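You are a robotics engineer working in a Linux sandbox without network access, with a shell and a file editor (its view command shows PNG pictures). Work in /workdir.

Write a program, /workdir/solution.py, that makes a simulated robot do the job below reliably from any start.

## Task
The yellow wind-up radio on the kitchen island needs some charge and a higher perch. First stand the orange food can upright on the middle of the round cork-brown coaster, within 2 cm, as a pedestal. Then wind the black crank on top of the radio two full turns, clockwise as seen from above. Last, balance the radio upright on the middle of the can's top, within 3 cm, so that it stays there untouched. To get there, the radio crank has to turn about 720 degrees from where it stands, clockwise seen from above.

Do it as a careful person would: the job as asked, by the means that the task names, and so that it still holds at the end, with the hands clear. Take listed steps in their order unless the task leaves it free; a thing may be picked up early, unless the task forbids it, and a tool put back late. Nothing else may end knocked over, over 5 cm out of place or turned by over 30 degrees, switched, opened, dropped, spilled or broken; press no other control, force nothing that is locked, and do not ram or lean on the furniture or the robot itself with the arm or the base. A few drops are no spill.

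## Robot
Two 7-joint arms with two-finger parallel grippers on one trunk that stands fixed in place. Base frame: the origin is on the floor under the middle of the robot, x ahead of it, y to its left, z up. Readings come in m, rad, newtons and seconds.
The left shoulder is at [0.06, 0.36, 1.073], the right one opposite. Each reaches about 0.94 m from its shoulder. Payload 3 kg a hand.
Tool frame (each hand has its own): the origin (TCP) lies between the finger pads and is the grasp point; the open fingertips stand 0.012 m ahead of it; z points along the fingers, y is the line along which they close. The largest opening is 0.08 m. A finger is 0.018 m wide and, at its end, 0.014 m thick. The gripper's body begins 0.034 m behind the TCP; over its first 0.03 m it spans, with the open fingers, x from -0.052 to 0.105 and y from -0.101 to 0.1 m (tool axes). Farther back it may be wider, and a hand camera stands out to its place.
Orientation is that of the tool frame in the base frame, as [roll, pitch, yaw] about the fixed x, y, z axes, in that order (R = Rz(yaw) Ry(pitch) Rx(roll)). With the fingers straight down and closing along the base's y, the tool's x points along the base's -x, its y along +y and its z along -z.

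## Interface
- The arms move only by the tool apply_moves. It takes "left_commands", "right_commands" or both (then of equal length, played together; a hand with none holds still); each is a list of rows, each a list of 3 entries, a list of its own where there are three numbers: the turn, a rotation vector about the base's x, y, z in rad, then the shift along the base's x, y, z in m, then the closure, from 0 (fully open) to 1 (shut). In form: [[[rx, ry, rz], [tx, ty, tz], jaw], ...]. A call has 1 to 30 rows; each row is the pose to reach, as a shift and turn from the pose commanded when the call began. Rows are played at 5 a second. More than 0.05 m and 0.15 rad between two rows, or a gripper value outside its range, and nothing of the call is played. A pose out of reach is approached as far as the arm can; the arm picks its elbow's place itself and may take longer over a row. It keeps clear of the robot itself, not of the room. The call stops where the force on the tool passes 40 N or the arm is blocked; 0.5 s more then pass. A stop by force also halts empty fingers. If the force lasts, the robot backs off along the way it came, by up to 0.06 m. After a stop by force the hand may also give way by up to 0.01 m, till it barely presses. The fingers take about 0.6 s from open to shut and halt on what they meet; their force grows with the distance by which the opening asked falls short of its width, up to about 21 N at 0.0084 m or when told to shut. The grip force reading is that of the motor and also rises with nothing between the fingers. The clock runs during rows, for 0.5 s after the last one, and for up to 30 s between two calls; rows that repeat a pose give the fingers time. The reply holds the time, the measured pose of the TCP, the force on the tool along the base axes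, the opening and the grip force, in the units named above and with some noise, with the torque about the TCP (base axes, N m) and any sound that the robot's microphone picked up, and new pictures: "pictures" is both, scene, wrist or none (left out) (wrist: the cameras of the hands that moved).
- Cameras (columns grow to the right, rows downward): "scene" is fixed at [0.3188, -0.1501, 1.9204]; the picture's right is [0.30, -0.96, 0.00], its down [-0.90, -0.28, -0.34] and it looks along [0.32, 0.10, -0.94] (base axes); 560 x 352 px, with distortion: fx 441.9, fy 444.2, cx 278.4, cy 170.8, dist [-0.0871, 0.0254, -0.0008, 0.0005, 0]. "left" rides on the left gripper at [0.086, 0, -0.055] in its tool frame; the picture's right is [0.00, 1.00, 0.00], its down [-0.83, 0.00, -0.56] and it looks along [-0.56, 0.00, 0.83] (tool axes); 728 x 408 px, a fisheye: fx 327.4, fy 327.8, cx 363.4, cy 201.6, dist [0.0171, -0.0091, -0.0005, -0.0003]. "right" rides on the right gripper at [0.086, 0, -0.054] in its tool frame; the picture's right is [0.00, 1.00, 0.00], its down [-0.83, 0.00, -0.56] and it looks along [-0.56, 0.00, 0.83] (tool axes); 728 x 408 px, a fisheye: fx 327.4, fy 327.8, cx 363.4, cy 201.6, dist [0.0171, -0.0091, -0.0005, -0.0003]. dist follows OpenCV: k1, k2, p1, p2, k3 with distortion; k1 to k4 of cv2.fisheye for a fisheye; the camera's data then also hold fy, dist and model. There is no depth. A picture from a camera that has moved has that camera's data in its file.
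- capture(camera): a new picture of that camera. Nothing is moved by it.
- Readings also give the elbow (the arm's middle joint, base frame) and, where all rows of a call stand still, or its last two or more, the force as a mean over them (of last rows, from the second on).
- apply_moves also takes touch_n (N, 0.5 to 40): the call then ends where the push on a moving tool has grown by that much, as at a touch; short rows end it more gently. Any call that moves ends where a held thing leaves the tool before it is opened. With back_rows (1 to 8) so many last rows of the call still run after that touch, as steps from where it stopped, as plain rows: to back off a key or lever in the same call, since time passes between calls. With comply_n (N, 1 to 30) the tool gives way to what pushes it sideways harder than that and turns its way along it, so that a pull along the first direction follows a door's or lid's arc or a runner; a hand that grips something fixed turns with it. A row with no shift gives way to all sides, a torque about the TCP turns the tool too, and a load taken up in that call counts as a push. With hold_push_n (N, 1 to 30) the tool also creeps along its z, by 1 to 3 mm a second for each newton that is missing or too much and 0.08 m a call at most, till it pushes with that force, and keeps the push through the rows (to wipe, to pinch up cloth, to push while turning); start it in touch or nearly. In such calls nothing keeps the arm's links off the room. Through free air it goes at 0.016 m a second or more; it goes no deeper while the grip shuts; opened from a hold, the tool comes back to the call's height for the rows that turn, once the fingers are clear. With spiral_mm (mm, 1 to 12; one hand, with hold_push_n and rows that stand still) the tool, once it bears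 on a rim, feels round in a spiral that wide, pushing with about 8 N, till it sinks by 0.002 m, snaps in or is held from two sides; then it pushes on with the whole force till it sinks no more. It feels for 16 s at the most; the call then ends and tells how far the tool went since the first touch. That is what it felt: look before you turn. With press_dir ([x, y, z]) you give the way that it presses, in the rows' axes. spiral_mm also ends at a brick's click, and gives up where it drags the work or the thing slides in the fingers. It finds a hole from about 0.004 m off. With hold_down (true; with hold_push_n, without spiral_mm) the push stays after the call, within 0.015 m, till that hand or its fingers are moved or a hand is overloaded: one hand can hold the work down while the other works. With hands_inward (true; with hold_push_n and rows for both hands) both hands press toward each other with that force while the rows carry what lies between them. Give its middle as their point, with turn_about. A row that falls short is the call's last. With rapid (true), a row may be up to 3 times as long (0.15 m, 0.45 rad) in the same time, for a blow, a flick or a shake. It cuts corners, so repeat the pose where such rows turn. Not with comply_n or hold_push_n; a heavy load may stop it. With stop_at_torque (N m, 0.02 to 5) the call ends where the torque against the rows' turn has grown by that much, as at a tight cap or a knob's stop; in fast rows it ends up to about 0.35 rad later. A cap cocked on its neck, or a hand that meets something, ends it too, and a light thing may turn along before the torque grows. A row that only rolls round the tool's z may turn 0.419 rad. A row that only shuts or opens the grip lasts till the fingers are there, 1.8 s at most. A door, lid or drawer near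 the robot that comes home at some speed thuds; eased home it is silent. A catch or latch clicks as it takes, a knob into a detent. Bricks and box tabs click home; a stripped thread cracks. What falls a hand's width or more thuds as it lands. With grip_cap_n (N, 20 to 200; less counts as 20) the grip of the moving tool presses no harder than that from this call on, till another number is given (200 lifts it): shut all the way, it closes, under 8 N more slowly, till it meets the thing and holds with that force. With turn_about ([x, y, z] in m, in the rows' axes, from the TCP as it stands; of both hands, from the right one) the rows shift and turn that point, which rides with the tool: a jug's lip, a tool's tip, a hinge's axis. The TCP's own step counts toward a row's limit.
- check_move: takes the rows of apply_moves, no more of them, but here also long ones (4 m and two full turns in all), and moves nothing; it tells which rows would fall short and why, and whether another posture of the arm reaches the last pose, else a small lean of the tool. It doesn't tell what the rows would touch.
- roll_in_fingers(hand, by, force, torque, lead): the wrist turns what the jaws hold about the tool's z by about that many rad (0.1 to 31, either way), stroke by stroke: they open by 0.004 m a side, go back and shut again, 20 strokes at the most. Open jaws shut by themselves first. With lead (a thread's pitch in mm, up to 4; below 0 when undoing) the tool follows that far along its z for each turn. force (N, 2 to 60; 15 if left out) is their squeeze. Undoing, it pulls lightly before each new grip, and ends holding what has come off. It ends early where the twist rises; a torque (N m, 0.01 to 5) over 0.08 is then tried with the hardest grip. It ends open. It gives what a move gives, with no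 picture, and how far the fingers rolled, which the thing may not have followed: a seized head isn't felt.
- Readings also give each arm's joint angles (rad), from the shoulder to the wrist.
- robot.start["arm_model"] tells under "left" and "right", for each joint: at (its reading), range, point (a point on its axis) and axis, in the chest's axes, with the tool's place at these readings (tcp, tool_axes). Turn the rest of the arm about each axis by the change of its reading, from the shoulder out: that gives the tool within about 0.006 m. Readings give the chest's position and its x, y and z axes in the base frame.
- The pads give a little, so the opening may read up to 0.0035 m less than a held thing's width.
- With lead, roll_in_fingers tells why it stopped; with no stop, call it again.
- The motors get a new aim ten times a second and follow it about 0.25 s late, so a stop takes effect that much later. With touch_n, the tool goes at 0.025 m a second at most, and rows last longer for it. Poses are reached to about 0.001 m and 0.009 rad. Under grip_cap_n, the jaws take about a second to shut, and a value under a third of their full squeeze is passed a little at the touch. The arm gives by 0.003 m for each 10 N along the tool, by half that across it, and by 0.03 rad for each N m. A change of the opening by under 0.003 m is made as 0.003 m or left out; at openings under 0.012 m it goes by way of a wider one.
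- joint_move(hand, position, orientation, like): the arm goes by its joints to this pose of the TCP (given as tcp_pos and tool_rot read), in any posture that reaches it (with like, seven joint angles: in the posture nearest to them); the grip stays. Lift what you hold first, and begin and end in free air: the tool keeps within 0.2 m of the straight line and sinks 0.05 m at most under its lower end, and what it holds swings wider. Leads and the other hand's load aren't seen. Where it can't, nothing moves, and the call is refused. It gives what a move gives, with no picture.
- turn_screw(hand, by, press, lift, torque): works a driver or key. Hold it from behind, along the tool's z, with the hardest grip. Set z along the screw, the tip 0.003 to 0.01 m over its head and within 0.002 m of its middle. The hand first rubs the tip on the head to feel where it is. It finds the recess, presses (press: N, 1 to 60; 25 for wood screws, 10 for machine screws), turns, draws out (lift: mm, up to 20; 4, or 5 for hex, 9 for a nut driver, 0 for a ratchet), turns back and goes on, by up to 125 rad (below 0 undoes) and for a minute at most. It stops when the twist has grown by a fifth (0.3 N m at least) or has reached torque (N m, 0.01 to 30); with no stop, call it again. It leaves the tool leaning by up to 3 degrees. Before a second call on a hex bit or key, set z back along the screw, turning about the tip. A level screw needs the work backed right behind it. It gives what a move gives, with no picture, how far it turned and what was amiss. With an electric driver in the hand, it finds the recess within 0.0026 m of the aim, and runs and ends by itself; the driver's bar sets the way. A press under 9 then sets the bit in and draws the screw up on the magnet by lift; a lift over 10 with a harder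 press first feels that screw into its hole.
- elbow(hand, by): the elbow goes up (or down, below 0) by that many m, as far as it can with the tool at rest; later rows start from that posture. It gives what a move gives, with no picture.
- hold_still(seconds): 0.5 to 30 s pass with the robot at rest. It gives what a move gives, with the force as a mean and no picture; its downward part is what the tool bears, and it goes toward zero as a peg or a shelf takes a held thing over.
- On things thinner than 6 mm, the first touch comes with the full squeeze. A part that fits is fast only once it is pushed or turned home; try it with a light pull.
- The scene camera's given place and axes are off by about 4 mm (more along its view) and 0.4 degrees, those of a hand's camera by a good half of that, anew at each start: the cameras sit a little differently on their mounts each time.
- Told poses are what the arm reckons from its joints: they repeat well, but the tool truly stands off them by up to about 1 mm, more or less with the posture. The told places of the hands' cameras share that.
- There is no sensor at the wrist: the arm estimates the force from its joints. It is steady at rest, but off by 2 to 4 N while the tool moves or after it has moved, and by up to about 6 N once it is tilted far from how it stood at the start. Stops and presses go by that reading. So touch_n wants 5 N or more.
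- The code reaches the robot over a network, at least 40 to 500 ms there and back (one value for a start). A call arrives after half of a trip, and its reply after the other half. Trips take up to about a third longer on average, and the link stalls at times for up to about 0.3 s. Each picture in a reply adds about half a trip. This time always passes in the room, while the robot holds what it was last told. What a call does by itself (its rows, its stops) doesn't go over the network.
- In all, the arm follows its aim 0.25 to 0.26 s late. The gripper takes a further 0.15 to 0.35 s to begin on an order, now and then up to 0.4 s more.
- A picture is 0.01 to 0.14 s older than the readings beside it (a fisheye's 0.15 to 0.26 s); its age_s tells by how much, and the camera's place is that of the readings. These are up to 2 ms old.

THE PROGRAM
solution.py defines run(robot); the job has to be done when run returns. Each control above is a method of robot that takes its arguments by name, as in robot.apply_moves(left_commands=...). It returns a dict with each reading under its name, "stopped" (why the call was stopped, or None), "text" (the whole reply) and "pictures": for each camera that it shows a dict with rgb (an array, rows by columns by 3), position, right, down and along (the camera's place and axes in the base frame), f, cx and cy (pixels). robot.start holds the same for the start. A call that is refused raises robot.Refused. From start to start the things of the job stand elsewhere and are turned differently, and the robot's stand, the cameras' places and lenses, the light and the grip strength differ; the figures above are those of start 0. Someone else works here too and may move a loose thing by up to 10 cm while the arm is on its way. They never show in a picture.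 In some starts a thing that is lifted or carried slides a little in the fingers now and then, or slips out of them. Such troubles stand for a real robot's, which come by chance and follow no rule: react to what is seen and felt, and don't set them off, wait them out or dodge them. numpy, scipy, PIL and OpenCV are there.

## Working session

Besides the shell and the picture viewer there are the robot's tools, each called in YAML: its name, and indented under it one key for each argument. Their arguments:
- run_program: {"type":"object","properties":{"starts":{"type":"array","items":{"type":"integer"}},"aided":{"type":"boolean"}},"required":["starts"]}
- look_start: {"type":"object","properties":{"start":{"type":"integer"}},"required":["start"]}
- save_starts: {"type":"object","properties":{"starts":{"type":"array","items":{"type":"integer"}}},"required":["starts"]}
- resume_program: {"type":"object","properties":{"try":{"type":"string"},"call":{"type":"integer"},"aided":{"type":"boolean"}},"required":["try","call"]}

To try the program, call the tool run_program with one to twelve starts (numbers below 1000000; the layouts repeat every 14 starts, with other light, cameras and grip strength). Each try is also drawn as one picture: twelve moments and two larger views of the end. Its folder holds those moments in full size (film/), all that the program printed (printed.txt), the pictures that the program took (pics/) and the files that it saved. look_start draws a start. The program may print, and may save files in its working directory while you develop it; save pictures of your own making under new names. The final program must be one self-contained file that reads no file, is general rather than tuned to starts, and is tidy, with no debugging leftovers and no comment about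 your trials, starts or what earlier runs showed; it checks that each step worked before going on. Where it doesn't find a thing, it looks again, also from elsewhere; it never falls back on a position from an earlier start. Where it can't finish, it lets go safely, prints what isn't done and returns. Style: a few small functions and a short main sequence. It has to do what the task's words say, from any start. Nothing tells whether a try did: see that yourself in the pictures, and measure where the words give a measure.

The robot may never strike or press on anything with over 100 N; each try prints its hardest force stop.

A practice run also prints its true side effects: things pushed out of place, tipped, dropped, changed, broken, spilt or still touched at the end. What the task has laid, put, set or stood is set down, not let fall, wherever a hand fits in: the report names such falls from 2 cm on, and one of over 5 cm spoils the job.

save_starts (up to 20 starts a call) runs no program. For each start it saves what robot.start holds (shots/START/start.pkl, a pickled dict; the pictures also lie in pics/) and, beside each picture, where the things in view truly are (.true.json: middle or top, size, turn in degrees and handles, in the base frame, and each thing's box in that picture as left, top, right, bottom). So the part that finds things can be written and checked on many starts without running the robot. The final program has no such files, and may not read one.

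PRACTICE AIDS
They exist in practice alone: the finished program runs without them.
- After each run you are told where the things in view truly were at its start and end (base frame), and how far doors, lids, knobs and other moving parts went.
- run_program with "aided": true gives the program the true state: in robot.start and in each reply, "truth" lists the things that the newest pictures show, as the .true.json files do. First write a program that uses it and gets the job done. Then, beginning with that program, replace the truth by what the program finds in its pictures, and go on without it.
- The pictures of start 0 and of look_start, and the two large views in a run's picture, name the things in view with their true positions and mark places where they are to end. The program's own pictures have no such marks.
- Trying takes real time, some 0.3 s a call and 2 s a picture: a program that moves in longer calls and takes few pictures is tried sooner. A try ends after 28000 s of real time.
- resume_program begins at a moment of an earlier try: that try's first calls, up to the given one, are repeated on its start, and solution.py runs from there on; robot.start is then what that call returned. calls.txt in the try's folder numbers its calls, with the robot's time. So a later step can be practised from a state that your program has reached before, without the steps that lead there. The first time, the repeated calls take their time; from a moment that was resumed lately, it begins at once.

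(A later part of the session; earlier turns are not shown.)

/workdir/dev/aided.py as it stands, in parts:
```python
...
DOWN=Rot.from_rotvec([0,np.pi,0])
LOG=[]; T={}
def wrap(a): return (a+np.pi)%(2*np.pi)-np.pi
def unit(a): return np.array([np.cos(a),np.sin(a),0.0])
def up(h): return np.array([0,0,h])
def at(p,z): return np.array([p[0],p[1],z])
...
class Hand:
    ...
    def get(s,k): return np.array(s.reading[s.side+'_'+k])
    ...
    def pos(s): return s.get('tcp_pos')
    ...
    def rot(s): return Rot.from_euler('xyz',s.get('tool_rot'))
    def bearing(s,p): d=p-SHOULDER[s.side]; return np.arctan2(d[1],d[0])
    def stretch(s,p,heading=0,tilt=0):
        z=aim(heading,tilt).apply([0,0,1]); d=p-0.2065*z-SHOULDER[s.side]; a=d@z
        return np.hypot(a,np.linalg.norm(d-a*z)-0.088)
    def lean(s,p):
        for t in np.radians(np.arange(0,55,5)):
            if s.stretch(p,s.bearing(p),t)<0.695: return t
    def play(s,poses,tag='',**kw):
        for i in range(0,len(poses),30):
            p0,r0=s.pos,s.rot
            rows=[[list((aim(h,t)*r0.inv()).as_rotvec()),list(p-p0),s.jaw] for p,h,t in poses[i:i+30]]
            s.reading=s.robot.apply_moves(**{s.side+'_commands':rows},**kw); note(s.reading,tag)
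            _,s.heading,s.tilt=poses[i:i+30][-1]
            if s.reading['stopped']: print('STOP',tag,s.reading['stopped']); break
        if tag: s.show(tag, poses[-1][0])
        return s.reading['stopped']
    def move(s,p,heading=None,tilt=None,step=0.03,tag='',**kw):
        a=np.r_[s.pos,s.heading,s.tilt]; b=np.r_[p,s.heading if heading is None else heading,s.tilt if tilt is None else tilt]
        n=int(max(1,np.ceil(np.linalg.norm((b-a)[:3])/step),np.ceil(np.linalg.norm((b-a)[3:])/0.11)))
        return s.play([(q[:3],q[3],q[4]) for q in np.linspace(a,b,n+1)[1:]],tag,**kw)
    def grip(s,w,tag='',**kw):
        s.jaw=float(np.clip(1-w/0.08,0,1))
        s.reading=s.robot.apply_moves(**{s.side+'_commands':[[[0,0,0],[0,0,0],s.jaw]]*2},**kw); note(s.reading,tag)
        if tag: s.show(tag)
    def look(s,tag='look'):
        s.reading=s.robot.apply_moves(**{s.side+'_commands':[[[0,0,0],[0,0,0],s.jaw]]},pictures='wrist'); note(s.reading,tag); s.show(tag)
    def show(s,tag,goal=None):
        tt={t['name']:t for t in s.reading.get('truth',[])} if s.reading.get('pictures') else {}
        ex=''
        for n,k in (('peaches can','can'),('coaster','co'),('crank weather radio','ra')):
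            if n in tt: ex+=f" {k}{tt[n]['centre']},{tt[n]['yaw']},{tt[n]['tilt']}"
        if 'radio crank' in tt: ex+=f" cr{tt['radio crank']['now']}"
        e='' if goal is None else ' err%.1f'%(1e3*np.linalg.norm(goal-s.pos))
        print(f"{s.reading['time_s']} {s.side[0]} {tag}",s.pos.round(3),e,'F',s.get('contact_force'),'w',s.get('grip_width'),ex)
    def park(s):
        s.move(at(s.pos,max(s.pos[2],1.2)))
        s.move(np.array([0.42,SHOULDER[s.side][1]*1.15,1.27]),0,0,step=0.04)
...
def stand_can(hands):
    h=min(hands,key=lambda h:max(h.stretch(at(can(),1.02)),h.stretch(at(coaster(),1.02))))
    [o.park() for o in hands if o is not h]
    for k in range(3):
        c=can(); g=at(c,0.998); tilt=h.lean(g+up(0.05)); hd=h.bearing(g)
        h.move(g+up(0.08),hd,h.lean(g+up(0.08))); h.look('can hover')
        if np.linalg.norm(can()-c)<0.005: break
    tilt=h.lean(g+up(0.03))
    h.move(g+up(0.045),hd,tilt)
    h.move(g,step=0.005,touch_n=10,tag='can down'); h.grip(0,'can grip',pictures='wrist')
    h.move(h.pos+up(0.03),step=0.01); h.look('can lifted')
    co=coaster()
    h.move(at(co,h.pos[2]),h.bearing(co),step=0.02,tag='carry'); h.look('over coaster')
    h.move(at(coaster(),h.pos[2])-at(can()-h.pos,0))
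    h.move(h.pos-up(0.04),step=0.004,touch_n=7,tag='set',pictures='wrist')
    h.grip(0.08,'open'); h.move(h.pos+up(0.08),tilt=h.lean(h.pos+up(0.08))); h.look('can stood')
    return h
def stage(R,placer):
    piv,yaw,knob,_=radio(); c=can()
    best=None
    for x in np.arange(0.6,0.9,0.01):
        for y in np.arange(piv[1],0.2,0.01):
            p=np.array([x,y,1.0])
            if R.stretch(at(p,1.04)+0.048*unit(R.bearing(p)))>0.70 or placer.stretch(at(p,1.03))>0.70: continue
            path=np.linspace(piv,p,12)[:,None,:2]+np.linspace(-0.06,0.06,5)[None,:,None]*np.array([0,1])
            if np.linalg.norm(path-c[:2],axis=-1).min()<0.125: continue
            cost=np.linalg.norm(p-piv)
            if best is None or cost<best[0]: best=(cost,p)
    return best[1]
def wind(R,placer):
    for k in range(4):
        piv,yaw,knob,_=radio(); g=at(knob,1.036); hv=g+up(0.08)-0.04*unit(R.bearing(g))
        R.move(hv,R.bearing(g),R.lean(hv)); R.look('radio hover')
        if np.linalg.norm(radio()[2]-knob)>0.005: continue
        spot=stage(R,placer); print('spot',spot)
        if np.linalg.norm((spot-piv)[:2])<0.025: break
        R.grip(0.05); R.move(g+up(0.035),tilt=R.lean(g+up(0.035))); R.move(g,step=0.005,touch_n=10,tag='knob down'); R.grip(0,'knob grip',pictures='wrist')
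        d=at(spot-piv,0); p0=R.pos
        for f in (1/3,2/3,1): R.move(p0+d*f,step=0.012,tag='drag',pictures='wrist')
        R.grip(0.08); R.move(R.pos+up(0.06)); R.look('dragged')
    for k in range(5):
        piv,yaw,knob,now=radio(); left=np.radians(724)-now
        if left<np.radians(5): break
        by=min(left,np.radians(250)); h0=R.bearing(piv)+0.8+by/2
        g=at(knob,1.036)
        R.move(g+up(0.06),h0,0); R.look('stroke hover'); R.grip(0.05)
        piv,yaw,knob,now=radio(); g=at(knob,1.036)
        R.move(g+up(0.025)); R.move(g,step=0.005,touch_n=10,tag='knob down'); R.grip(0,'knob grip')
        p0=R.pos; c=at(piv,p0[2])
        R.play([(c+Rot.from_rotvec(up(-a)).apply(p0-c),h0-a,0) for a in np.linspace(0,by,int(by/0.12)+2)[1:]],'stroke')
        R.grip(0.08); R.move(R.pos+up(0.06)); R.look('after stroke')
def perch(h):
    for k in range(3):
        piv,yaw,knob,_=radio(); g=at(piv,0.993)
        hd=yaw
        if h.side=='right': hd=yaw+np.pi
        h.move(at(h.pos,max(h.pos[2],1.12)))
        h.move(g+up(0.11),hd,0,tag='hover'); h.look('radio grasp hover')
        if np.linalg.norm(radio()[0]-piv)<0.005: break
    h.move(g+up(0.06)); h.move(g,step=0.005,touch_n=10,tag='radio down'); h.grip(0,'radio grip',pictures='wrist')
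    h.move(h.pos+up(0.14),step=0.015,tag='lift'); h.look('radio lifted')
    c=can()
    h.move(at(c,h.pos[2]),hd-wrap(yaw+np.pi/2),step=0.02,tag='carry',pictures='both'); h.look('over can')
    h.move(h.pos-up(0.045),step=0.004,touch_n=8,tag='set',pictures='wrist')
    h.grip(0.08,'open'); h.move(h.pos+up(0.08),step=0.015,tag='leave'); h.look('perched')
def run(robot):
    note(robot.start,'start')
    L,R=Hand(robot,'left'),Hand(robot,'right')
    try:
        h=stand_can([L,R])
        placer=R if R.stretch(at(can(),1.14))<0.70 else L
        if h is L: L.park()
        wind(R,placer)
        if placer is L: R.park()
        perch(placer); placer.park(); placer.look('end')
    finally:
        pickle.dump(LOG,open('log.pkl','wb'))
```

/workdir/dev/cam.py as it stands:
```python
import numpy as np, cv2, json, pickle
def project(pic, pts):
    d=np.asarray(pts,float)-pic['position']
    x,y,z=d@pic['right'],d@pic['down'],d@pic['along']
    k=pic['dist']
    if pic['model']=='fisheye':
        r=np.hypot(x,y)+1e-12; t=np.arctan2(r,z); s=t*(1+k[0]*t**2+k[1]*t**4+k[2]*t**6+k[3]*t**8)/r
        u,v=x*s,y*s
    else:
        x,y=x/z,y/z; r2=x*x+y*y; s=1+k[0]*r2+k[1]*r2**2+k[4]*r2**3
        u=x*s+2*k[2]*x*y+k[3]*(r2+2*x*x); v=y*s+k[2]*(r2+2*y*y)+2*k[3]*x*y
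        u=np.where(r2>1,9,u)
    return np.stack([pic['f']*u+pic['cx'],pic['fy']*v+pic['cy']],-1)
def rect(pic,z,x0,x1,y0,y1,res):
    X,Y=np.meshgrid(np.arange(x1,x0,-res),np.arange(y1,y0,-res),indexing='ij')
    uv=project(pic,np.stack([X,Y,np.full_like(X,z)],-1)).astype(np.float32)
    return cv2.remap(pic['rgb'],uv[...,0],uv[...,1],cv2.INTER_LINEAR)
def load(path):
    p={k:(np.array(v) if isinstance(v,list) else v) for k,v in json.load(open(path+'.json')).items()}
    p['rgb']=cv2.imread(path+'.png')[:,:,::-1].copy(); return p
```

save_starts:
  starts: [100,101,102,103,104,105,106,107,108,109,110,111,112,113,114,115,116,117,118,119]

```text
shots/100: start.pkl, pics/000_scene.true.json, pics/000_right.true.json, pics/000_left.true.json
shots/101: start.pkl, pics/000_scene.true.json, pics/000_right.true.json, pics/000_left.true.json
shots/102: start.pkl, pics/000_scene.true.json, pics/000_right.true.json, pics/000_left.true.json
shots/103: start.pkl, pics/000_scene.true.json, pics/000_right.true.json, pics/000_left.true.json
shots/104: start.pkl, pics/000_scene.true.json, pics/000_right.true.json, pics/000_left.true.json
shots/105: start.pkl, pics/000_scene.true.json, pics/000_right.true.json, pics/000_left.true.json
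shots/106: start.pkl, pics/000_scene.true.json, pics/000_right.true.json, pics/000_left.true.json
shots/107: start.pkl, pics/000_scene.true.json, pics/000_right.true.json, pics/000_left.true.json
shots/108: start.pkl, pics/000_scene.true.json, pics/000_right.true.json, pics/000_left.true.json
shots/109: start.pkl, pics/000_scene.true.json, pics/000_right.true.json, pics/000_left.true.json
shots/110: start.pkl, pics/000_scene.true.json, pics/000_right.true.json, pics/000_left.true.json
shots/111: start.pkl, pics/000_scene.true.json, pics/000_right.true.json, pics/000_left.true.json
shots/112: start.pkl, pics/000_scene.true.json, pics/000_right.true.json, pics/000_left.true.json
shots/113: start.pkl, pics/000_scene.true.json, pics/000_right.true.json, pics/000_left.true.json
shots/114: start.pkl, pics/000_scene.true.json, pics/000_right.true.json, pics/000_left.true.json
shots/115: start.pkl, pics/000_scene.true.json, pics/000_right.true.json, pics/000_left.true.json
shots/116: start.pkl, pics/000_scene.true.json, pics/000_right.true.json, pics/000_left.true.json
shots/117: start.pkl, pics/000_scene.true.json, pics/000_right.true.json, pics/000_left.true.json
shots/118: start.pkl, pics/000_scene.true.json, pics/000_right.true.json, pics/000_left.true.json
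shots/119: start.pkl, pics/000_scene.true.json, pics/000_right.true.json, pics/000_left.true.json
```

save_starts:
  starts: [200,201,202,203,204,205,206,207,208,209,210,211,212,213,214,215,216,217,218,219]

```text
shots/200: start.pkl, pics/000_scene.true.json, pics/000_right.true.json, pics/000_left.true.json
shots/201: start.pkl, pics/000_scene.true.json, pics/000_right.true.json, pics/000_left.true.json
shots/202: start.pkl, pics/000_scene.true.json, pics/000_right.true.json, pics/000_left.true.json
shots/203: start.pkl, pics/000_scene.true.json, pics/000_right.true.json, pics/000_left.true.json
shots/204: start.pkl, pics/000_scene.true.json, pics/000_right.true.json, pics/000_left.true.json
shots/205: start.pkl, pics/000_scene.true.json, pics/000_right.true.json, pics/000_left.true.json
shots/206: start.pkl, pics/000_scene.true.json, pics/000_right.true.json, pics/000_left.true.json
shots/207: start.pkl, pics/000_scene.true.json, pics/000_right.true.json, pics/000_left.true.json
shots/208: start.pkl, pics/000_scene.true.json, pics/000_right.true.json, pics/000_left.true.json
shots/209: start.pkl, pics/000_scene.true.json, pics/000_right.true.json, pics/000_left.true.json
shots/210: start.pkl, pics/000_scene.true.json, pics/000_right.true.json, pics/000_left.true.json
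shots/211: start.pkl, pics/000_scene.true.json, pics/000_right.true.json, pics/000_left.true.json
shots/212: start.pkl, pics/000_scene.true.json, pics/000_right.true.json, pics/000_left.true.json
shots/213: start.pkl, pics/000_scene.true.json, pics/000_right.true.json, pics/000_left.true.json
shots/214: start.pkl, pics/000_scene.true.json, pics/000_right.true.json, pics/000_left.true.json
shots/215: start.pkl, pics/000_scene.true.json, pics/000_right.true.json, pics/000_left.true.json
shots/216: start.pkl, pics/000_scene.true.json, pics/000_right.true.json, pics/000_left.true.json
shots/217: start.pkl, pics/000_scene.true.json, pics/000_right.true.json, pics/000_left.true.json
shots/218: start.pkl, pics/000_scene.true.json, pics/000_right.true.json, pics/000_left.true.json
shots/219: start.pkl, pics/000_scene.true.json, pics/000_right.true.json, pics/000_left.true.json
```

```bash
cd /workdir/dev; python3 -c "
from cam import *
import glob,os
from scipy.spatial.transform import Rotation as Rot
np.set_printoptions(precision=4,suppress=True,linewidth=170)
ids=sorted(int(d) for d in os.listdir('../shots'))
tiles=[];cams=set();offs=[]
base={}
for i in ids:
    s=pickle.load(open(f'../shots/{i}/start.pkl','rb'))
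    T={t['name']:t for c in ('scene','left','right') for t in json.load(open(f'../shots/{i}/pics/000_{c}.true.json'))['things']}
    key=str([T[n]['centre'] for n in ('peaches can','coaster','crank weather radio')]); 
    if base.setdefault(i%14,key)!=key: print('differs',i)
    for c in ('left','right'):
        p=s['pictures'][c]; cams.add((p['model'],p['rgb'].shape,round(p['f']),round(p['cx']),round(p['cy'])))
        R=Rot.from_euler('xyz',s[c+'_tool_rot']).as_matrix(); t=np.array(s[c+'_tcp_pos'])
        offs.append(np.r_[(p['position']-t)@R,p['along']@R])
    p=s['pictures']['left']; tiles.append(cv2.resize(p['rgb'][:,:,::-1],(182,102),interpolation=cv2.INTER_AREA))
print(len(cams),sorted(cams)[::max(1,len(cams)//8)]); offs=np.array(offs); print(offs.mean(0),offs.std(0),offs.min(0),offs.max(0))
cv2.imwrite('v.png',np.vstack([np.hstack(tiles[j:j+8]) for j in range(0,56,8)]))
"
```

```text
1 [('fisheye', (408, 728, 3), 327, 363, 202)]
[ 0.0865  0.     -0.0542 -0.5624 -0.      0.8269] [0.0005 0.0012 0.0002 0.0009 0.0011 0.0006] [ 0.0856 -0.0015 -0.0548 -0.5651 -0.0035  0.825 ] [ 0.0876  0.0017 -0.0537 -0.5605  0.0023  0.8281]
```

View /workdir/dev/v.png

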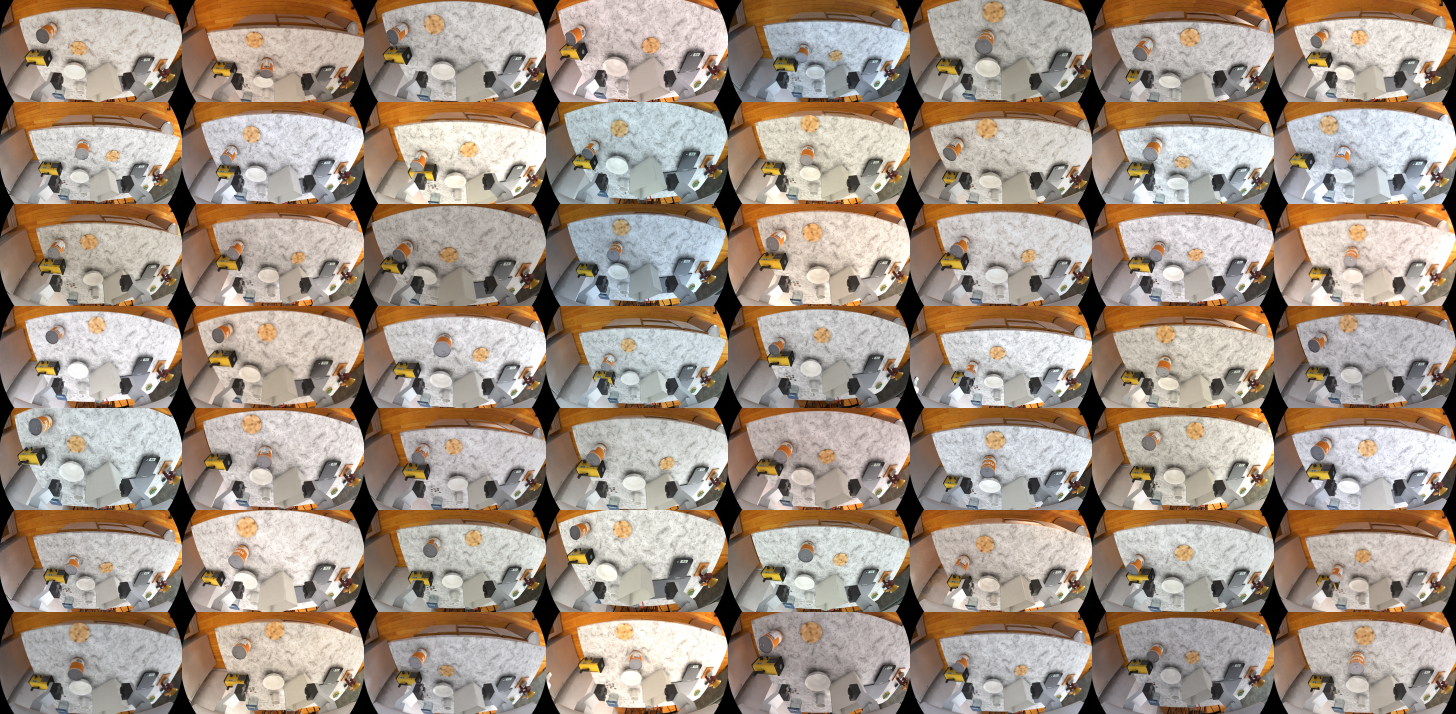

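```bash
cd /workdir/dev; cat > stats.py <<'EOF'
from cam import *
import os
from scipy.spatial.transform import Rotation as Rot
np.set_printoptions(precision=2,suppress=True,linewidth=170)
ids=sorted(int(d) for d in os.listdir('../shots'))
def balance(rgb):
    im=rgb.astype(np.float32); hsv=cv2.cvtColor(im/255,cv2.COLOR_RGB2HSV)
    pale=(hsv[...,1]<0.3)&(hsv[...,2]>0.3)
    px=im[pale]; v=px.sum(1); lo,hi=np.percentile(v,[60,90])
    return im/np.median(px[(v>=lo)&(v<=hi)],axis=0)
S={k:[] for k in ('can','lid','cork','yellow','floor','marble','knob')}; F=[]; tiles=[]
for i in ids:
    s=pickle.load(open(f'../shots/{i}/start.pkl','rb'))
    T={t['name']:t for c in ('scene','left','right') for t in json.load(open(f'../shots/{i}/pics/000_{c}.true.json'))['things']}
    for c in ('left','right'):
        p=s['pictures'][c]; hsv=cv2.cvtColor(balance(p['rgb']),cv2.COLOR_RGB2HSV)
        def samp(P):
            uv=project(p,P).round().astype(int); ok=(uv[:,0]>60)&(uv[:,0]<668)&(uv[:,1]>0)&(uv[:,1]<285); return hsv[uv[ok,1],uv[ok,0]]
        g=np.random.uniform(-1,1,(200,3))
        can=np.array(T['peaches can']['centre']); a=np.arctan2(*(p['position']-can)[1::-1])+g[:,0]*0.9
        v=samp(can+np.c_[0.037*np.cos(a),0.037*np.sin(a),g[:,1]*0.04]); v=v[v[:,1]>0.4]
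        for k,v in (('can',v),('lid',samp(can+[0,0,0.055]+g*[.02,.02,0])),('cork',samp(T['coaster']['centre']+g*[.03,.03,0])),
                    ('yellow',samp(np.array(T['crank weather radio']['centre'])+[0,0.04,0.045]+g*[.02,.02,0])),
                    ('knob',samp(np.array(T['radio crank']['handles'][0])+g*0.003)),
                    ('floor',samp([0.5,-0.6,0]+g*[.3,.2,0])),('marble',samp([0.55,0.1,0.91]+g*[.04,.3,0]))):
            if len(v)>30: S[k].append(np.median(v,0))
        tiles.append(p['rgb'][275:375,180:550].astype(float).mean(2))
        if len(tiles)<=12: F.append(p['rgb'][275:375,180:550,::-1])
for k,v in S.items():
    v=np.array(v); print(k,len(v),*[np.percentile(v[:,j],[2,10,50,90,98]) for j in range(3)])
m=np.median(np.array(tiles),0).astype(np.uint8)
cv2.imwrite('v.png',np.vstack([cv2.resize(cv2.cvtColor(m,cv2.COLOR_GRAY2BGR),None,fx=4,fy=4,interpolation=cv2.INTER_CUBIC)]+[np.hstack(F[j:j+4]) for j in (0,4,8)]))
EOF
python3 stats.py
```

```text
can 120 [24.18 24.63 25.75 26.65 27.07] [0.57 0.66 0.76 0.79 0.8 ] [0.7  0.72 0.79 0.91 0.98]
lid 116 [217.65 222.45 239.62 297.38 321.13] [0.02 0.02 0.04 0.06 0.07] [0.46 0.5  0.75 0.97 1.02]
cork 119 [31.89 32.3  32.98 33.88 38.14] [0.38 0.43 0.45 0.46 0.47] [0.94 0.97 1.02 1.06 1.1 ]
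yellow 77 [44.16 44.58 45.15 46.47 49.9 ] [0.53 0.62 0.69 0.73 0.73] [0.91 0.94 1.03 1.1  1.13]
floor 120 [27.32 29.6  30.42 31.09 40.76] [0.01 0.02 0.79 0.81 0.82] [0.74 0.78 0.83 0.89 0.94]
marble 120 [ 32.98  53.2  186.8  218.57 240.87] [0.01 0.01 0.01 0.02 0.03] [0.92 0.94 0.99 1.03 1.05]
knob 48 [ 20.8   22.77  30.39 245.93 315.15] [0.03 0.04 0.1  0.24 0.32] [0.16 0.17 0.2  0.24 0.32]
```

View /workdir/dev/v.png

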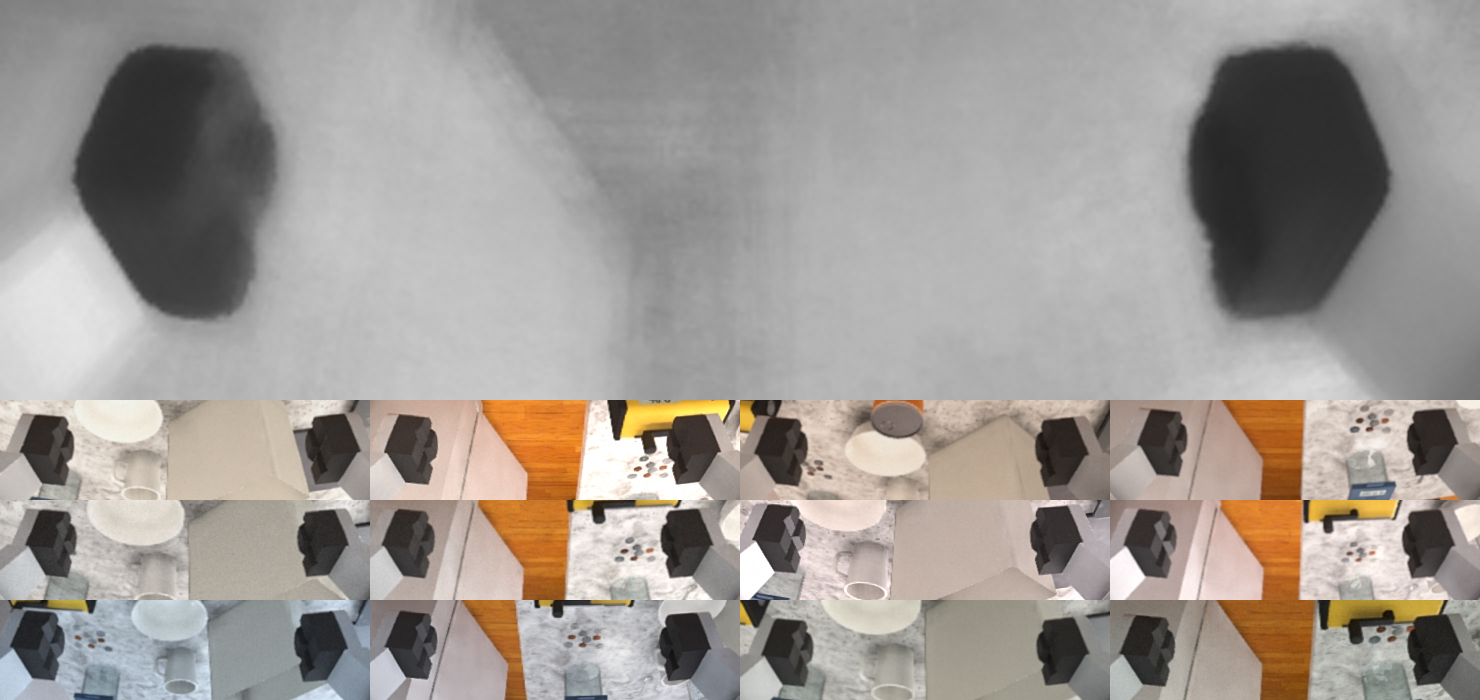

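```bash
cd /workdir/dev; python3 -c "
from cam import *
import os
from scipy.spatial.transform import Rotation as Rot
np.set_printoptions(precision=2,suppress=True,linewidth=170)
ids=sorted(int(d) for d in os.listdir('../shots'))
for c in ('left','right'):
    G=[pickle.load(open(f'../shots/{i}/start.pkl','rb')) for i in ids]
    ims=np.array([cv2.cvtColor(s['pictures'][c]['rgb'],cv2.COLOR_RGB2GRAY).astype(np.float32) for s in G]); m=np.median(ims,0)
    out=[]
    for s,im in zip(G,ims):
        d=[]
        for x0,x1 in ((190,240),(490,540)):
            r=cv2.matchTemplate(im[265:380,x0-15:x1+15],m[280:365,x0:x1],cv2.TM_CCOEFF_NORMED); j=np.unravel_index(r.argmax(),r.shape); d.append((j[1]-15,j[0]-15))
        out.append(np.mean(d,0))
    out=np.array(out); s=G[0]
    print(c,out.std(0),np.percentile(out[:,0],[0,5,50,95,100]),project(s['pictures'][c],np.array(s[c+'_tcp_pos'])))
"
cd /workdir; python3 - <<'EOF'
s=open('dev/aided.py').read()
s=s.replace("""            _,s.heading,s.tilt=poses[i:i+30][-1]
""","""            y=s.rot.apply([0,1,0]); hh=poses[i:i+30][-1][1]; s.heading=hh+wrap(np.arctan2(-y[0],y[1])-hh)
            z=s.rot.apply([0,0,1]); s.tilt=np.arctan2(z@unit(s.heading),-z[2])
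            for ln in s.reading['text'].split('\\n'):
                if 'out of reach' in ln or 'sound' in ln: print('  !!',tag,ln[:200])
""")
s=s.replace("print('STOP',tag,s.reading['stopped'])","print('STOP',tag,s.reading['stopped'][:75])")
s=s.replace("placer.stretch(at(p,1.03))>0.70","placer.stretch(at(p,1.13))>0.705").replace("<0.125: continue","<0.11: continue")
s=s.replace("""    [o.park() for o in hands if o is not h]
    for k in range(3):""","""    [o.park() for o in hands if o is not h]
    for j in range(4):
        if stand_once(h): break
        h.grip(0.08); h.move(at(h.pos,1.08),tilt=h.lean(at(h.pos,1.08))); h.look('after slip')
    return h
def lost(h): return h.get('grip_width')<0.06
def stand_once(h):
    for k in range(3):""")
s=s.replace("h.look('can lifted')\n","h.look('can lifted')\n    if lost(h): return False\n").replace("h.look('over coaster')\n","h.look('over coaster')\n    if lost(h): return False\n")
s=s.replace("h.look('can stood')\n    return h","h.look('can stood')\n    return True")
s=s.replace("def perch(h):\n","""def perch(h):
    for j in range(4):
        if perch_once(h): break
        h.grip(0.08); h.move(at(h.pos,max(1.10,h.pos[2]))); h.look('after slip')
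def perch_once(h):
""").replace("g=at(piv,0.993)","g=at(piv,1.0)").replace("g+up(0.11),hd,0","g+up(0.10),hd,0")
s=s.replace("h.look('radio lifted')\n","h.look('radio lifted')\n    if lost(h): return False\n").replace("h.look('over can')\n","h.look('over can')\n    if lost(h): return False\n")
s=s.replace("h.look('perched')\n","h.look('perched')\n    return True\n").replace("up(0.14),step","up(0.135),step")
s=s.replace("h.move(h.pos+up(0.08),step=0.015,tag='leave')","h.move(h.pos+up(0.06),tilt=h.lean(h.pos+up(0.06)) if abs(wrap(h.heading-h.bearing(h.pos)))<0.5 else 0,step=0.015,tag='leave')")
s=s.replace("R.look('after stroke')","R.show('after stroke'); T['radio crank']['handles']=[list(R.pos)]; T['radio crank']['now']+=np.degrees(by)")
s=s.replace("pickle.dump(LOG,open('log.pkl','wb'))","pickle.dump(LOG,open('log.pkl','wb')); open('trace.txt','w').write('\\n'.join(TR))")
s=s.replace("LOG=[]; T={}","LOG=[]; T={}; TR=[]\ndef print(*a): TR.append(' '.join(map(str,a)))")
open('dev/aided.py','w').write(s)
EOF
cp dev/aided.py solution.py
```

```text
left [3.86 4.44] [-10.   -6.    0.    5.5  13. ] [360.3  336.29]
right [4.3  5.21] [-10.5   -5.53   0.5    8.05  12.  ] [367.82 338.97]
```

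run_program:
  starts: [0,1,2,3,5,11]
  aided: true

```text
start 0: the program ran to its end; ended at 173 s after 91 calls; force stops 0; side effects: none; picture: runs/010_start0/film.png
truly, at the start (base frame, m): peaches can middle [0.592, -0.059, 0.965], turned 148.0 degrees; coaster middle [0.726, 0.085, 0.913], turned -170.0 degrees; radio crank middle [0.77, -0.227, 1.021], turned to -0.0 degrees (shut 0.0, open 360.0); crank weather radio middle [0.77, -0.193, 0.958], turned -90.0 degrees; radio band dial middle [0.726, -0.235, 0.94], turned to 0.0 degrees (shut 0.0, open 120.0); radio switch middle [0.726, -0.187, 0.943], turned to -0.0 degrees (shut 0.0, open 30.0)
truly, at the end (base frame, m): peaches can middle [0.727, 0.085, 0.971], turned 157.0 degrees; coaster middle [0.727, 0.086, 0.913], turned -170.0 degrees; radio crank middle [0.738, 0.056, 1.137], turned to 698.9 degrees (shut 0.0, open 360.0); crank weather radio middle [0.726, 0.088, 1.074], turned -90.0 degrees
truly, parts that move: radio crank turns from 0 (shut) to 360 (open) degrees: -0 at the start, -4.4 to 699 on the way, 698.9 at the end; radio band dial turns from 0 (shut) to 120 (open) degrees: 0 at the start, 0 to 0 on the way, 0 at the end; radio switch turns from 0 (shut) to 30 (open) degrees: -0 at the start, -0 to -0 on the way, -0 at the end

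start 1: the program crashed; ended at 59 s after 32 calls; force stops 0; side effects: none; picture: runs/010_start1/film.png
truly, at the start (base frame, m): peaches can middle [0.722, 0.134, 0.965], turned 32.0 degrees; coaster middle [0.567, 0.069, 0.913], turned 54.0 degrees; radio crank middle [0.771, -0.216, 1.021], turned to -0.0 degrees (shut 0.0, open 360.0); crank weather radio middle [0.771, -0.182, 0.958], turned -90.0 degrees; radio band dial middle [0.727, -0.224, 0.94], turned to 0.0 degrees (shut 0.0, open 120.0); radio switch middle [0.727, -0.176, 0.943], turned to -0.0 degrees (shut 0.0, open 30.0)
truly, at the end (base frame, m): peaches can middle [0.568, 0.069, 0.971], turned 22.0 degrees; coaster middle [0.567, 0.069, 0.913], turned 54.0 degrees; radio crank middle [0.801, -0.173, 1.021], turned to 246.3 degrees (shut 0.0, open 360.0); crank weather radio middle [0.771, -0.181, 0.958], turned -95.0 degrees; radio switch middle [0.728, -0.171, 0.943], turned to -0.0 degrees (shut 0.0, open 30.0); radio band dial middle [0.724, -0.219, 0.94], turned to 0.0 degrees (shut 0.0, open 120.0); nickel coin middle [0.998, -0.131, 0.911], turned -92.0 degrees; nickel coin middle [1.026, -0.11, 0.911], turned 162.0 degrees; quarter coin middle [1.016, -0.073, 0.911], turned -179.0 degrees; penny coin middle [1.039, -0.136, 0.911], turned -160.0 degrees; quarter coin middle [1.05, -0.1, 0.911], turned 128.0 degrees; penny coin middle [1.043, -0.076, 0.911], turned 147.0 degrees; quarter coin middle [1.071, -0.143, 0.911], turned -126.0 degrees; cereal bowl middle [0.88, 0.1, 0.941], turned 180.0 degrees; penny coin middle [1.072, -0.108, 0.911], turned 94.0 degrees; nickel coin middle [1.08, -0.064, 0.911], turned -145.0 degrees
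truly, parts that move: radio crank turns from 0 (shut) to 360 (open) degrees: -0 at the start, -0 to 246.3 on the way, 246.3 at the end; radio band dial turns from 0 (shut) to 120 (open) degrees: 0 at the start, 0 to 0 on the way, 0 at the end; radio switch turns from 0 (shut) to 30 (open) degrees: -0 at the start, -0 to -0 on the way, -0 at the end; island right drawer slides from 0 (shut) to 390 (open) mm: 0 at the start, 0 to 0 on the way, 0 at the end; island middle top drawer slides from 0 (shut) to 390 (open) mm: 0 at the start, 0 to 0 on the way, 0 at the end
Traceback (most recent call last):
  File "solution.py", line 156, in run
    wind(R,placer)
    ~~~~^^^^^^^^^^
  File "solution.py", line 122, in wind
    R.move(g+up(0.06),h0,0); R.look('stroke hover'); R.grip(0.05)
    ~~~~~~^^^^^^^^^^^^^^^^^
  File "solution.py", line 47, in move
    return s.play([(q[:3],q[3],q[4]) for q in np.linspace(a,b,n+1)[1:]],tag,**kw)
           ~~~~~~^^^^^^^^^^^^^^^^^^^^^^^^^^^^^^^^^^^^^^^^^^^^^^^^^^^^^^^^^^^^^^^^
  File "solution.py", line 36, in play
    s.reading=s.robot.apply_moves(**{s.side+'_commands':rows},**kw); note(s.reading,tag)
              ~~~~~~~~~~~~~~~~~~~^^^^^^^^^^^^^^^^^^^^^^^^^^^^^^^^^^
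Refused: row 1 steps farther than a row can; nothing moved

start 2: the program ran to its end; ended at 155 s after 75 calls; force stops 0; side effects: none; picture: runs/010_start2/film.png
truly, at the start (base frame, m): peaches can middle [0.615, -0.154, 0.965], turned -7.0 degrees; coaster middle [0.608, 0.022, 0.913], turned 152.0 degrees; radio crank middle [0.764, -0.267, 1.021], turned to -0.0 degrees (shut 0.0, open 360.0); crank weather radio middle [0.764, -0.233, 0.958], turned -90.0 degrees; radio band dial middle [0.72, -0.275, 0.94], turned to 0.0 degrees (shut 0.0, open 120.0); radio switch middle [0.72, -0.227, 0.943], turned to -0.0 degrees (shut 0.0, open 30.0); cereal bowl middle [0.88, 0.05, 0.941], turned 180.0 degrees; white paper bag middle [0.94, 0.24, 0.999]
truly, at the end (base frame, m): peaches can middle [0.609, 0.022, 0.971], turned 7.0 degrees; coaster middle [0.608, 0.022, 0.913], turned 152.0 degrees; radio crank middle [0.621, -0.007, 1.137], turned to 697.7 degrees (shut 0.0, open 360.0); crank weather radio middle [0.609, 0.024, 1.074], turned -91.0 degrees
truly, parts that move: radio crank turns from 0 (shut) to 360 (open) degrees: -0 at the start, -0 to 697.7 on the way, 697.7 at the end; radio band dial turns from 0 (shut) to 120 (open) degrees: 0 at the start, 0 to 0 on the way, 0 at the end; radio switch turns from 0 (shut) to 30 (open) degrees: -0 at the start, -0 to -0 on the way, -0 at the end; island right drawer slides from 0 (shut) to 390 (open) mm: 0 at the start, 0 to 0 on the way, 0 at the end; island middle top drawer slides from 0 (shut) to 390 (open) mm: 0 at the start, 0 to 0 on the way, 0 at the end; coin bank lid turns from 0 (shut) to 90 (open) degrees: -0 at the start, -0 to -0 on the way, -0 at the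 end

start 3: the program ran to its end; ended at 200 s after 100 calls; force stops 0; side effects: none; picture: runs/010_start3/film.png
truly, at the start (base frame, m): peaches can middle [0.655, -0.134, 0.965], turned 54.0 degrees; coaster middle [0.758, 0.254, 0.913], turned 156.0 degrees; radio crank middle [0.767, -0.255, 1.021], turned to -0.0 degrees (shut 0.0, open 360.0); crank weather radio middle [0.767, -0.221, 0.958], turned -90.0 degrees; white paper bag middle [0.94, 0.24, 0.999]; cereal bowl middle [0.88, 0.05, 0.941], turned 180.0 degrees
truly, at the end (base frame, m): peaches can middle [0.759, 0.254, 0.971], turned 82.0 degrees; coaster middle [0.758, 0.254, 0.913], turned 156.0 degrees; radio crank middle [0.779, 0.23, 1.137], turned to 681.3 degrees (shut 0.0, open 360.0); crank weather radio middle [0.759, 0.257, 1.074], turned -90.0 degrees; radio switch middle [0.715, 0.263, 1.059], turned to -0.0 degrees (shut 0.0, open 30.0); radio band dial middle [0.715, 0.215, 1.056], turned to 0.0 degrees (shut 0.0, open 120.0)
truly, parts that move: radio crank turns from 0 (shut) to 360 (open) degrees: -0 at the start, -0 to 681.3 on the way, 681.3 at the end; radio switch turns from 0 (shut) to 30 (open) degrees: -0 at the start, -0 to -0 on the way, -0 at the end; radio band dial turns from 0 (shut) to 120 (open) degrees: 0 at the start, 0 to 0 on the way, 0 at the end; island right drawer slides from 0 (shut) to 390 (open) mm: 0 at the start, 0 to 0 on the way, 0 at the end; island middle top drawer slides from 0 (shut) to 390 (open) mm: 0 at the start, 0 to 0 on the way, 0 at the end; kitchen scale tare button slides from 0 (shut) to 2 (open) mm: -0 at the start, -0 to -0 on the way, -0 at the end

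start 5: the program ran to its end; ended at 172 s after 89 calls; force stops 0; side effects: none; picture: runs/010_start5/film.png
truly, at the start (base frame, m): peaches can middle [0.697, 0.159, 0.965], turned -89.0 degrees; coaster middle [0.575, 0.196, 0.913], turned 65.0 degrees; radio crank middle [0.887, -0.156, 1.021], turned to -0.0 degrees (shut 0.0, open 360.0); crank weather radio middle [0.887, -0.122, 0.958], turned -90.0 degrees; radio band dial middle [0.843, -0.164, 0.94], turned to 0.0 degrees (shut 0.0, open 120.0); radio switch middle [0.843, -0.116, 0.943], turned to -0.0 degrees (shut 0.0, open 30.0); cereal bowl middle [0.88, 0.15, 0.941], turned 180.0 degrees; white paper bag middle [0.94, 0.34, 0.999]
truly, at the end (base frame, m): peaches can middle [0.574, 0.196, 0.971], turned -95.0 degrees; coaster middle [0.573, 0.197, 0.913], turned 65.0 degrees; radio crank middle [0.597, 0.175, 1.137], turned to 671.8 degrees (shut 0.0, open 360.0); crank weather radio middle [0.573, 0.199, 1.074], turned -90.0 degrees; radio switch middle [0.53, 0.205, 1.058], turned to -0.0 degrees (shut 0.0, open 30.0); radio band dial middle [0.529, 0.157, 1.056], turned to 0.0 degrees (shut 0.0, open 120.0)
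truly, parts that move: radio crank turns from 0 (shut) to 360 (open) degrees: -0 at the start, -0.2 to 672.2 on the way, 671.8 at the end; radio band dial turns from 0 (shut) to 120 (open) degrees: 0 at the start, 0 to 0 on the way, 0 at the end; radio switch turns from 0 (shut) to 30 (open) degrees: -0 at the start, -0 to -0 on the way, -0 at the end; coin bank lid turns from 0 (shut) to 90 (open) degrees: -0 at the start, -0 to -0 on the way, -0 at the end

start 11: the program ran to its end; ended at 176 s after 87 calls; force stops 0; side effects: none; picture: runs/010_start11/film.png
truly, at the start (base frame, m): peaches can middle [0.747, -0.044, 0.965], turned -36.0 degrees; coaster middle [0.65, 0.133, 0.913], turned -80.0 degrees; radio crank middle [0.861, -0.183, 1.021], turned to -0.0 degrees (shut 0.0, open 360.0); crank weather radio middle [0.861, -0.149, 0.958], turned -90.0 degrees
truly, at the end (base frame, m): peaches can middle [0.65, 0.133, 0.971], turned -20.0 degrees; coaster middle [0.65, 0.133, 0.913], turned -80.0 degrees; radio crank middle [0.675, 0.114, 1.137], turned to 667.2 degrees (shut 0.0, open 360.0); crank weather radio middle [0.65, 0.135, 1.074], turned -90.0 degrees; radio switch middle [0.606, 0.141, 1.059], turned to -0.0 degrees (shut 0.0, open 30.0); radio band dial middle [0.606, 0.093, 1.056], turned to 0.0 degrees (shut 0.0, open 120.0)
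truly, parts that move: radio crank turns from 0 (shut) to 360 (open) degrees: -0 at the start, -0 to 667.2 on the way, 667.2 at the end; radio switch turns from 0 (shut) to 30 (open) degrees: -0 at the start, -0 to -0 on the way, -0 at the end; radio band dial turns from 0 (shut) to 120 (open) degrees: 0 at the start, 0 to 0 on the way, 0 at the end; island right drawer slides from 0 (shut) to 390 (open) mm: 0 at the start, 0 to 0 on the way, 0 at the end
```

```bash
cd /workdir; for s in 0 1 3 11; do echo == $s; grep -E "hover|drag|STOP|!!|spot|slip|lifted|over can|perched" runs/010_start$s/trace.txt | grep -v "STOP set" | sed -E -e 's/ co\[[^]]*\],[-0-9.]*,0//' -e 's/ F \[[^]]*\]//' -e 's/ can\[[^]]*\],[-0-9.]*,0//' | cut -c1-170; done
```

```text
== 0
5.9 l can hover [ 0.592 -0.059  1.078]  w 0.08  ra[0.77, -0.193, 0.958],-90.0,0 cr-0.0
14.2 l can lifted [ 0.592 -0.058  1.028]  w 0.0722  ra[0.77, -0.193, 0.958],-90.0,0 cr-0.0
31.4 r radio hover [ 0.731 -0.249  1.116]  w 0.08  ra[0.77, -0.193, 0.958],-90.0,0 cr-0.0
spot [ 0.65  -0.085  1.   ]
39.8 r drag [ 0.729 -0.207  1.036]  err0.4 w 0.0174  ra[0.732, -0.157, 0.958],-88.0,0 cr3.6
42.2 r drag [ 0.69  -0.17   1.036]  err1.1 w 0.0174  ra[0.692, -0.119, 0.958],-88.0,0 cr3.9
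43.9 r drag [ 0.649 -0.134  1.036]  err0.4 w 0.0174  ra[0.652, -0.084, 0.958],-96.0,0 cr-4.4
48.5 r dragged [ 0.648 -0.133  1.096]  w 0.08  ra[0.652, -0.084, 0.958],-97.0,0 cr-4.4
50.5 r radio hover [ 0.613 -0.148  1.116]  w 0.08  ra[0.652, -0.084, 0.958],-97.0,0 cr-4.4
spot [ 0.65  -0.086  1.   ]
57.6 r stroke hover [ 0.65  -0.134  1.096]  w 0.08  ra[0.652, -0.084, 0.958],-97.0,0 cr-4.4
84.7 r stroke hover [ 0.696 -0.07   1.096]  w 0.08  ra[0.652, -0.086, 0.958],-99.0,0 cr239.8
107.2 r stroke hover [ 0.609 -0.062  1.096]  w 0.0797  ra[0.651, -0.085, 0.958],-101.0,0 cr469.4
122.2 r stroke hover [ 0.62  -0.05   1.096]  w 0.08  ra[0.651, -0.085, 0.958],-101.0,0 cr489.7
148.1 l hover [ 0.648 -0.087  1.101]  err1.1 w 0.08 
148.9 l radio grasp hover [ 0.648 -0.087  1.1  ]  w 0.08  ra[0.648, -0.085, 0.958],-103.0,0 cr698.9
158.6 l radio lifted [ 0.648 -0.088  1.135]  w 0.0698  ra[0.648, -0.085, 1.089],-103.0,0 cr698.9
162.2 l over can [0.727 0.086 1.135]  w 0.0698  ra[0.726, 0.089, 1.089],-90.0,0 cr698.9
167.9 l perched [0.726 0.086 1.18 ]  w 0.08  ra[0.726, 0.088, 1.074],-90.0,0 cr698.9
== 1
6.4 l can hover [0.722 0.134 1.078]  w 0.0799  ra[0.771, -0.182, 0.958],-90.0,0 cr-0.0
13.8 l can lifted [0.722 0.135 1.028]  w 0.0721  can[0.722, 0.134, 0.995],32.0,1 ra[0.771, -0.182, 0.958],-90.0,0 cr-0.0
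32.2 r radio hover [ 0.732 -0.239  1.116]  w 0.0799  ra[0.771, -0.182, 0.958],-90.0,0 cr-0.0
spot [ 0.75  -0.184  1.   ]
39.2 r stroke hover [ 0.771 -0.232  1.096]  w 0.0799  ra[0.771, -0.182, 0.958],-90.0,0 cr-0.0
  !!  right hand out of reach, approached as far as the arm can: row 2 (row 2: the arm is stretched; short by 0.007 m and 0.0 rad)
  !!  right hand out of reach, approached as far as the arm can: row 13 (row 13: the arm is stretched; short by 0.002 m and 0.105 rad)
== 3
6.7 l can hover [ 0.655 -0.134  1.078]  w 0.08  ra[0.767, -0.221, 0.958],-90.0,0 cr-0.0
STOP can down stopped in row 6 (left hand): the force on the tool changed by as much as w
14.0 l can lifted [ 0.655 -0.134  1.063]  w 0.0  ra[0.767, -0.221, 0.958],-90.0,0 cr-0.0
17.9 l after slip [ 0.655 -0.134  1.08 ]  w 0.08  ra[0.767, -0.221, 0.958],-90.0,0 cr-0.0
20.2 l can hover [ 0.66  -0.069  1.078]  w 0.08  ra[0.767, -0.221, 0.958],-90.0,0 cr-0.0
28.7 l can lifted [ 0.661 -0.068  1.029]  w 0.0741  can[0.661, -0.068, 0.995],55.0,1 ra[0.767, -0.221, 0.958],-90.0,0 cr-0.0
49.9 r radio hover [ 0.728 -0.276  1.116]  w 0.08  ra[0.767, -0.221, 0.958],-90.0,0 cr-0.0
spot [ 0.63  -0.113  1.   ]
58.8 r drag [ 0.721 -0.234  1.035]  err0.2 w 0.0175  ra[0.722, -0.184, 0.958],-89.0,0 cr2.4
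60.6 r drag [ 0.675 -0.197  1.035]  err1.1 w 0.0175  ra[0.676, -0.147, 0.958],-79.0,0 cr12.4
62.4 r drag [ 0.63  -0.162  1.035]  err0.9 w 0.0175  ra[0.631, -0.112, 0.958],-75.0,0 cr16.0
66.7 r dragged [ 0.63  -0.162  1.095]  w 0.08  ra[0.631, -0.112, 0.958],-75.0,0 cr16.0
68.8 r radio hover [ 0.592 -0.175  1.116]  w 0.08  ra[0.631, -0.112, 0.958],-75.0,0 cr16.0
spot [ 0.63  -0.114  1.   ]
76.2 r stroke hover [ 0.63  -0.162  1.096]  w 0.08  ra[0.631, -0.112, 0.958],-75.0,0 cr16.0
104.3 r stroke hover [ 0.677 -0.098  1.096]  w 0.08  ra[0.631, -0.113, 0.958],-78.0,0 cr261.6
127.5 r stroke hover [ 0.586 -0.103  1.096]  w 0.08  ra[0.633, -0.11, 0.958],-80.0,0 cr469.8
144.0 r stroke hover [ 0.604 -0.074  1.096]  w 0.08  ra[0.633, -0.111, 0.958],-81.0,0 cr511.4
169.5 l hover [ 0.633 -0.114  1.1  ]  err0.4 w 0.08 
170.4 l radio grasp hover [ 0.634 -0.114  1.099]  w 0.08  ra[0.633, -0.112, 0.958],-82.0,0 cr681.3
181.0 l radio lifted [ 0.634 -0.115  1.135]  w 0.0698  ra[0.633, -0.112, 1.093],-82.0,0 cr681.3
187.0 l over can [0.759 0.254 1.134]  w 0.0698  ra[0.759, 0.257, 1.093],-90.0,0 cr681.3
193.8 l perched [0.758 0.254 1.176]  w 0.08  ra[0.759, 0.257, 1.074],-90.0,0 cr681.3
== 11
7.3 r can hover [ 0.747 -0.044  1.078]  w 0.0799  ra[0.861, -0.149, 0.958],-90.0,0 cr-0.0
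15.7 r can lifted [ 0.748 -0.044  1.028]  w 0.0738  ra[0.861, -0.149, 0.958],-90.0,0 cr-0.0
31.1 r radio hover [ 0.822 -0.207  1.116]  w 0.0799  ra[0.861, -0.149, 0.958],-90.0,0 cr-0.0
spot [ 0.69  -0.031  1.   ]
41.5 r drag [ 0.804 -0.159  1.035]  err0.5 w 0.0173  ra[0.804, -0.108, 0.958],-84.0,0 cr6.6
43.5 r drag [ 0.747 -0.119  1.035]  err0.4 w 0.0173  ra[0.746, -0.068, 0.958],-70.0,0 cr20.4
45.5 r drag [ 0.691 -0.079  1.034]  err0.9 w 0.0173  ra[0.695, -0.029, 0.958],-66.0,0 cr29.8
49.4 r dragged [ 0.691 -0.079  1.095]  w 0.0799  ra[0.695, -0.029, 0.958],-66.0,0 cr29.8
51.9 r radio hover [ 0.654 -0.094  1.116]  w 0.0799  ra[0.695, -0.029, 0.958],-66.0,0 cr29.8
spot [ 0.69 -0.03  1.  ]
59.2 r stroke hover [ 0.691 -0.078  1.096]  w 0.0799  ra[0.695, -0.029, 0.958],-66.0,0 cr29.8
86.5 r stroke hover [ 0.743 -0.019  1.097]  w 0.0796  ra[0.695, -0.026, 0.958],-71.0,0 cr276.8
108.2 r stroke hover [ 0.649 -0.025  1.096]  w 0.0799  ra[0.695, -0.022, 0.958],-73.0,0 cr467.8
124.6 r stroke hover [0.67  0.017 1.096]  w 0.0799  ra[0.693, -0.022, 0.958],-73.0,0 cr526.2
  !!  right hand out of reach, approached as far as the arm can: row 3 (row 3: the arm is stretched; short by 0.027 m and 0.0 rad)
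150.1 l hover [ 0.69  -0.023  1.1  ]  err1.3 w 0.0799 
151.1 l radio grasp hover [ 0.691 -0.023  1.1  ]  w 0.0799  ra[0.691, -0.021, 0.958],-74.0,0 cr664.9
160.6 l radio lifted [ 0.691 -0.023  1.134]  w 0.07  ra[0.69, -0.021, 1.093],-74.0,0 cr667.2
164.1 l over can [0.65  0.133 1.134]  w 0.07  ra[0.65, 0.135, 1.093],-90.0,0 cr667.2
170.6 l perched [0.65  0.133 1.175]  w 0.0799  ra[0.65, 0.135, 1.074],-90.0,0 cr667.2
```

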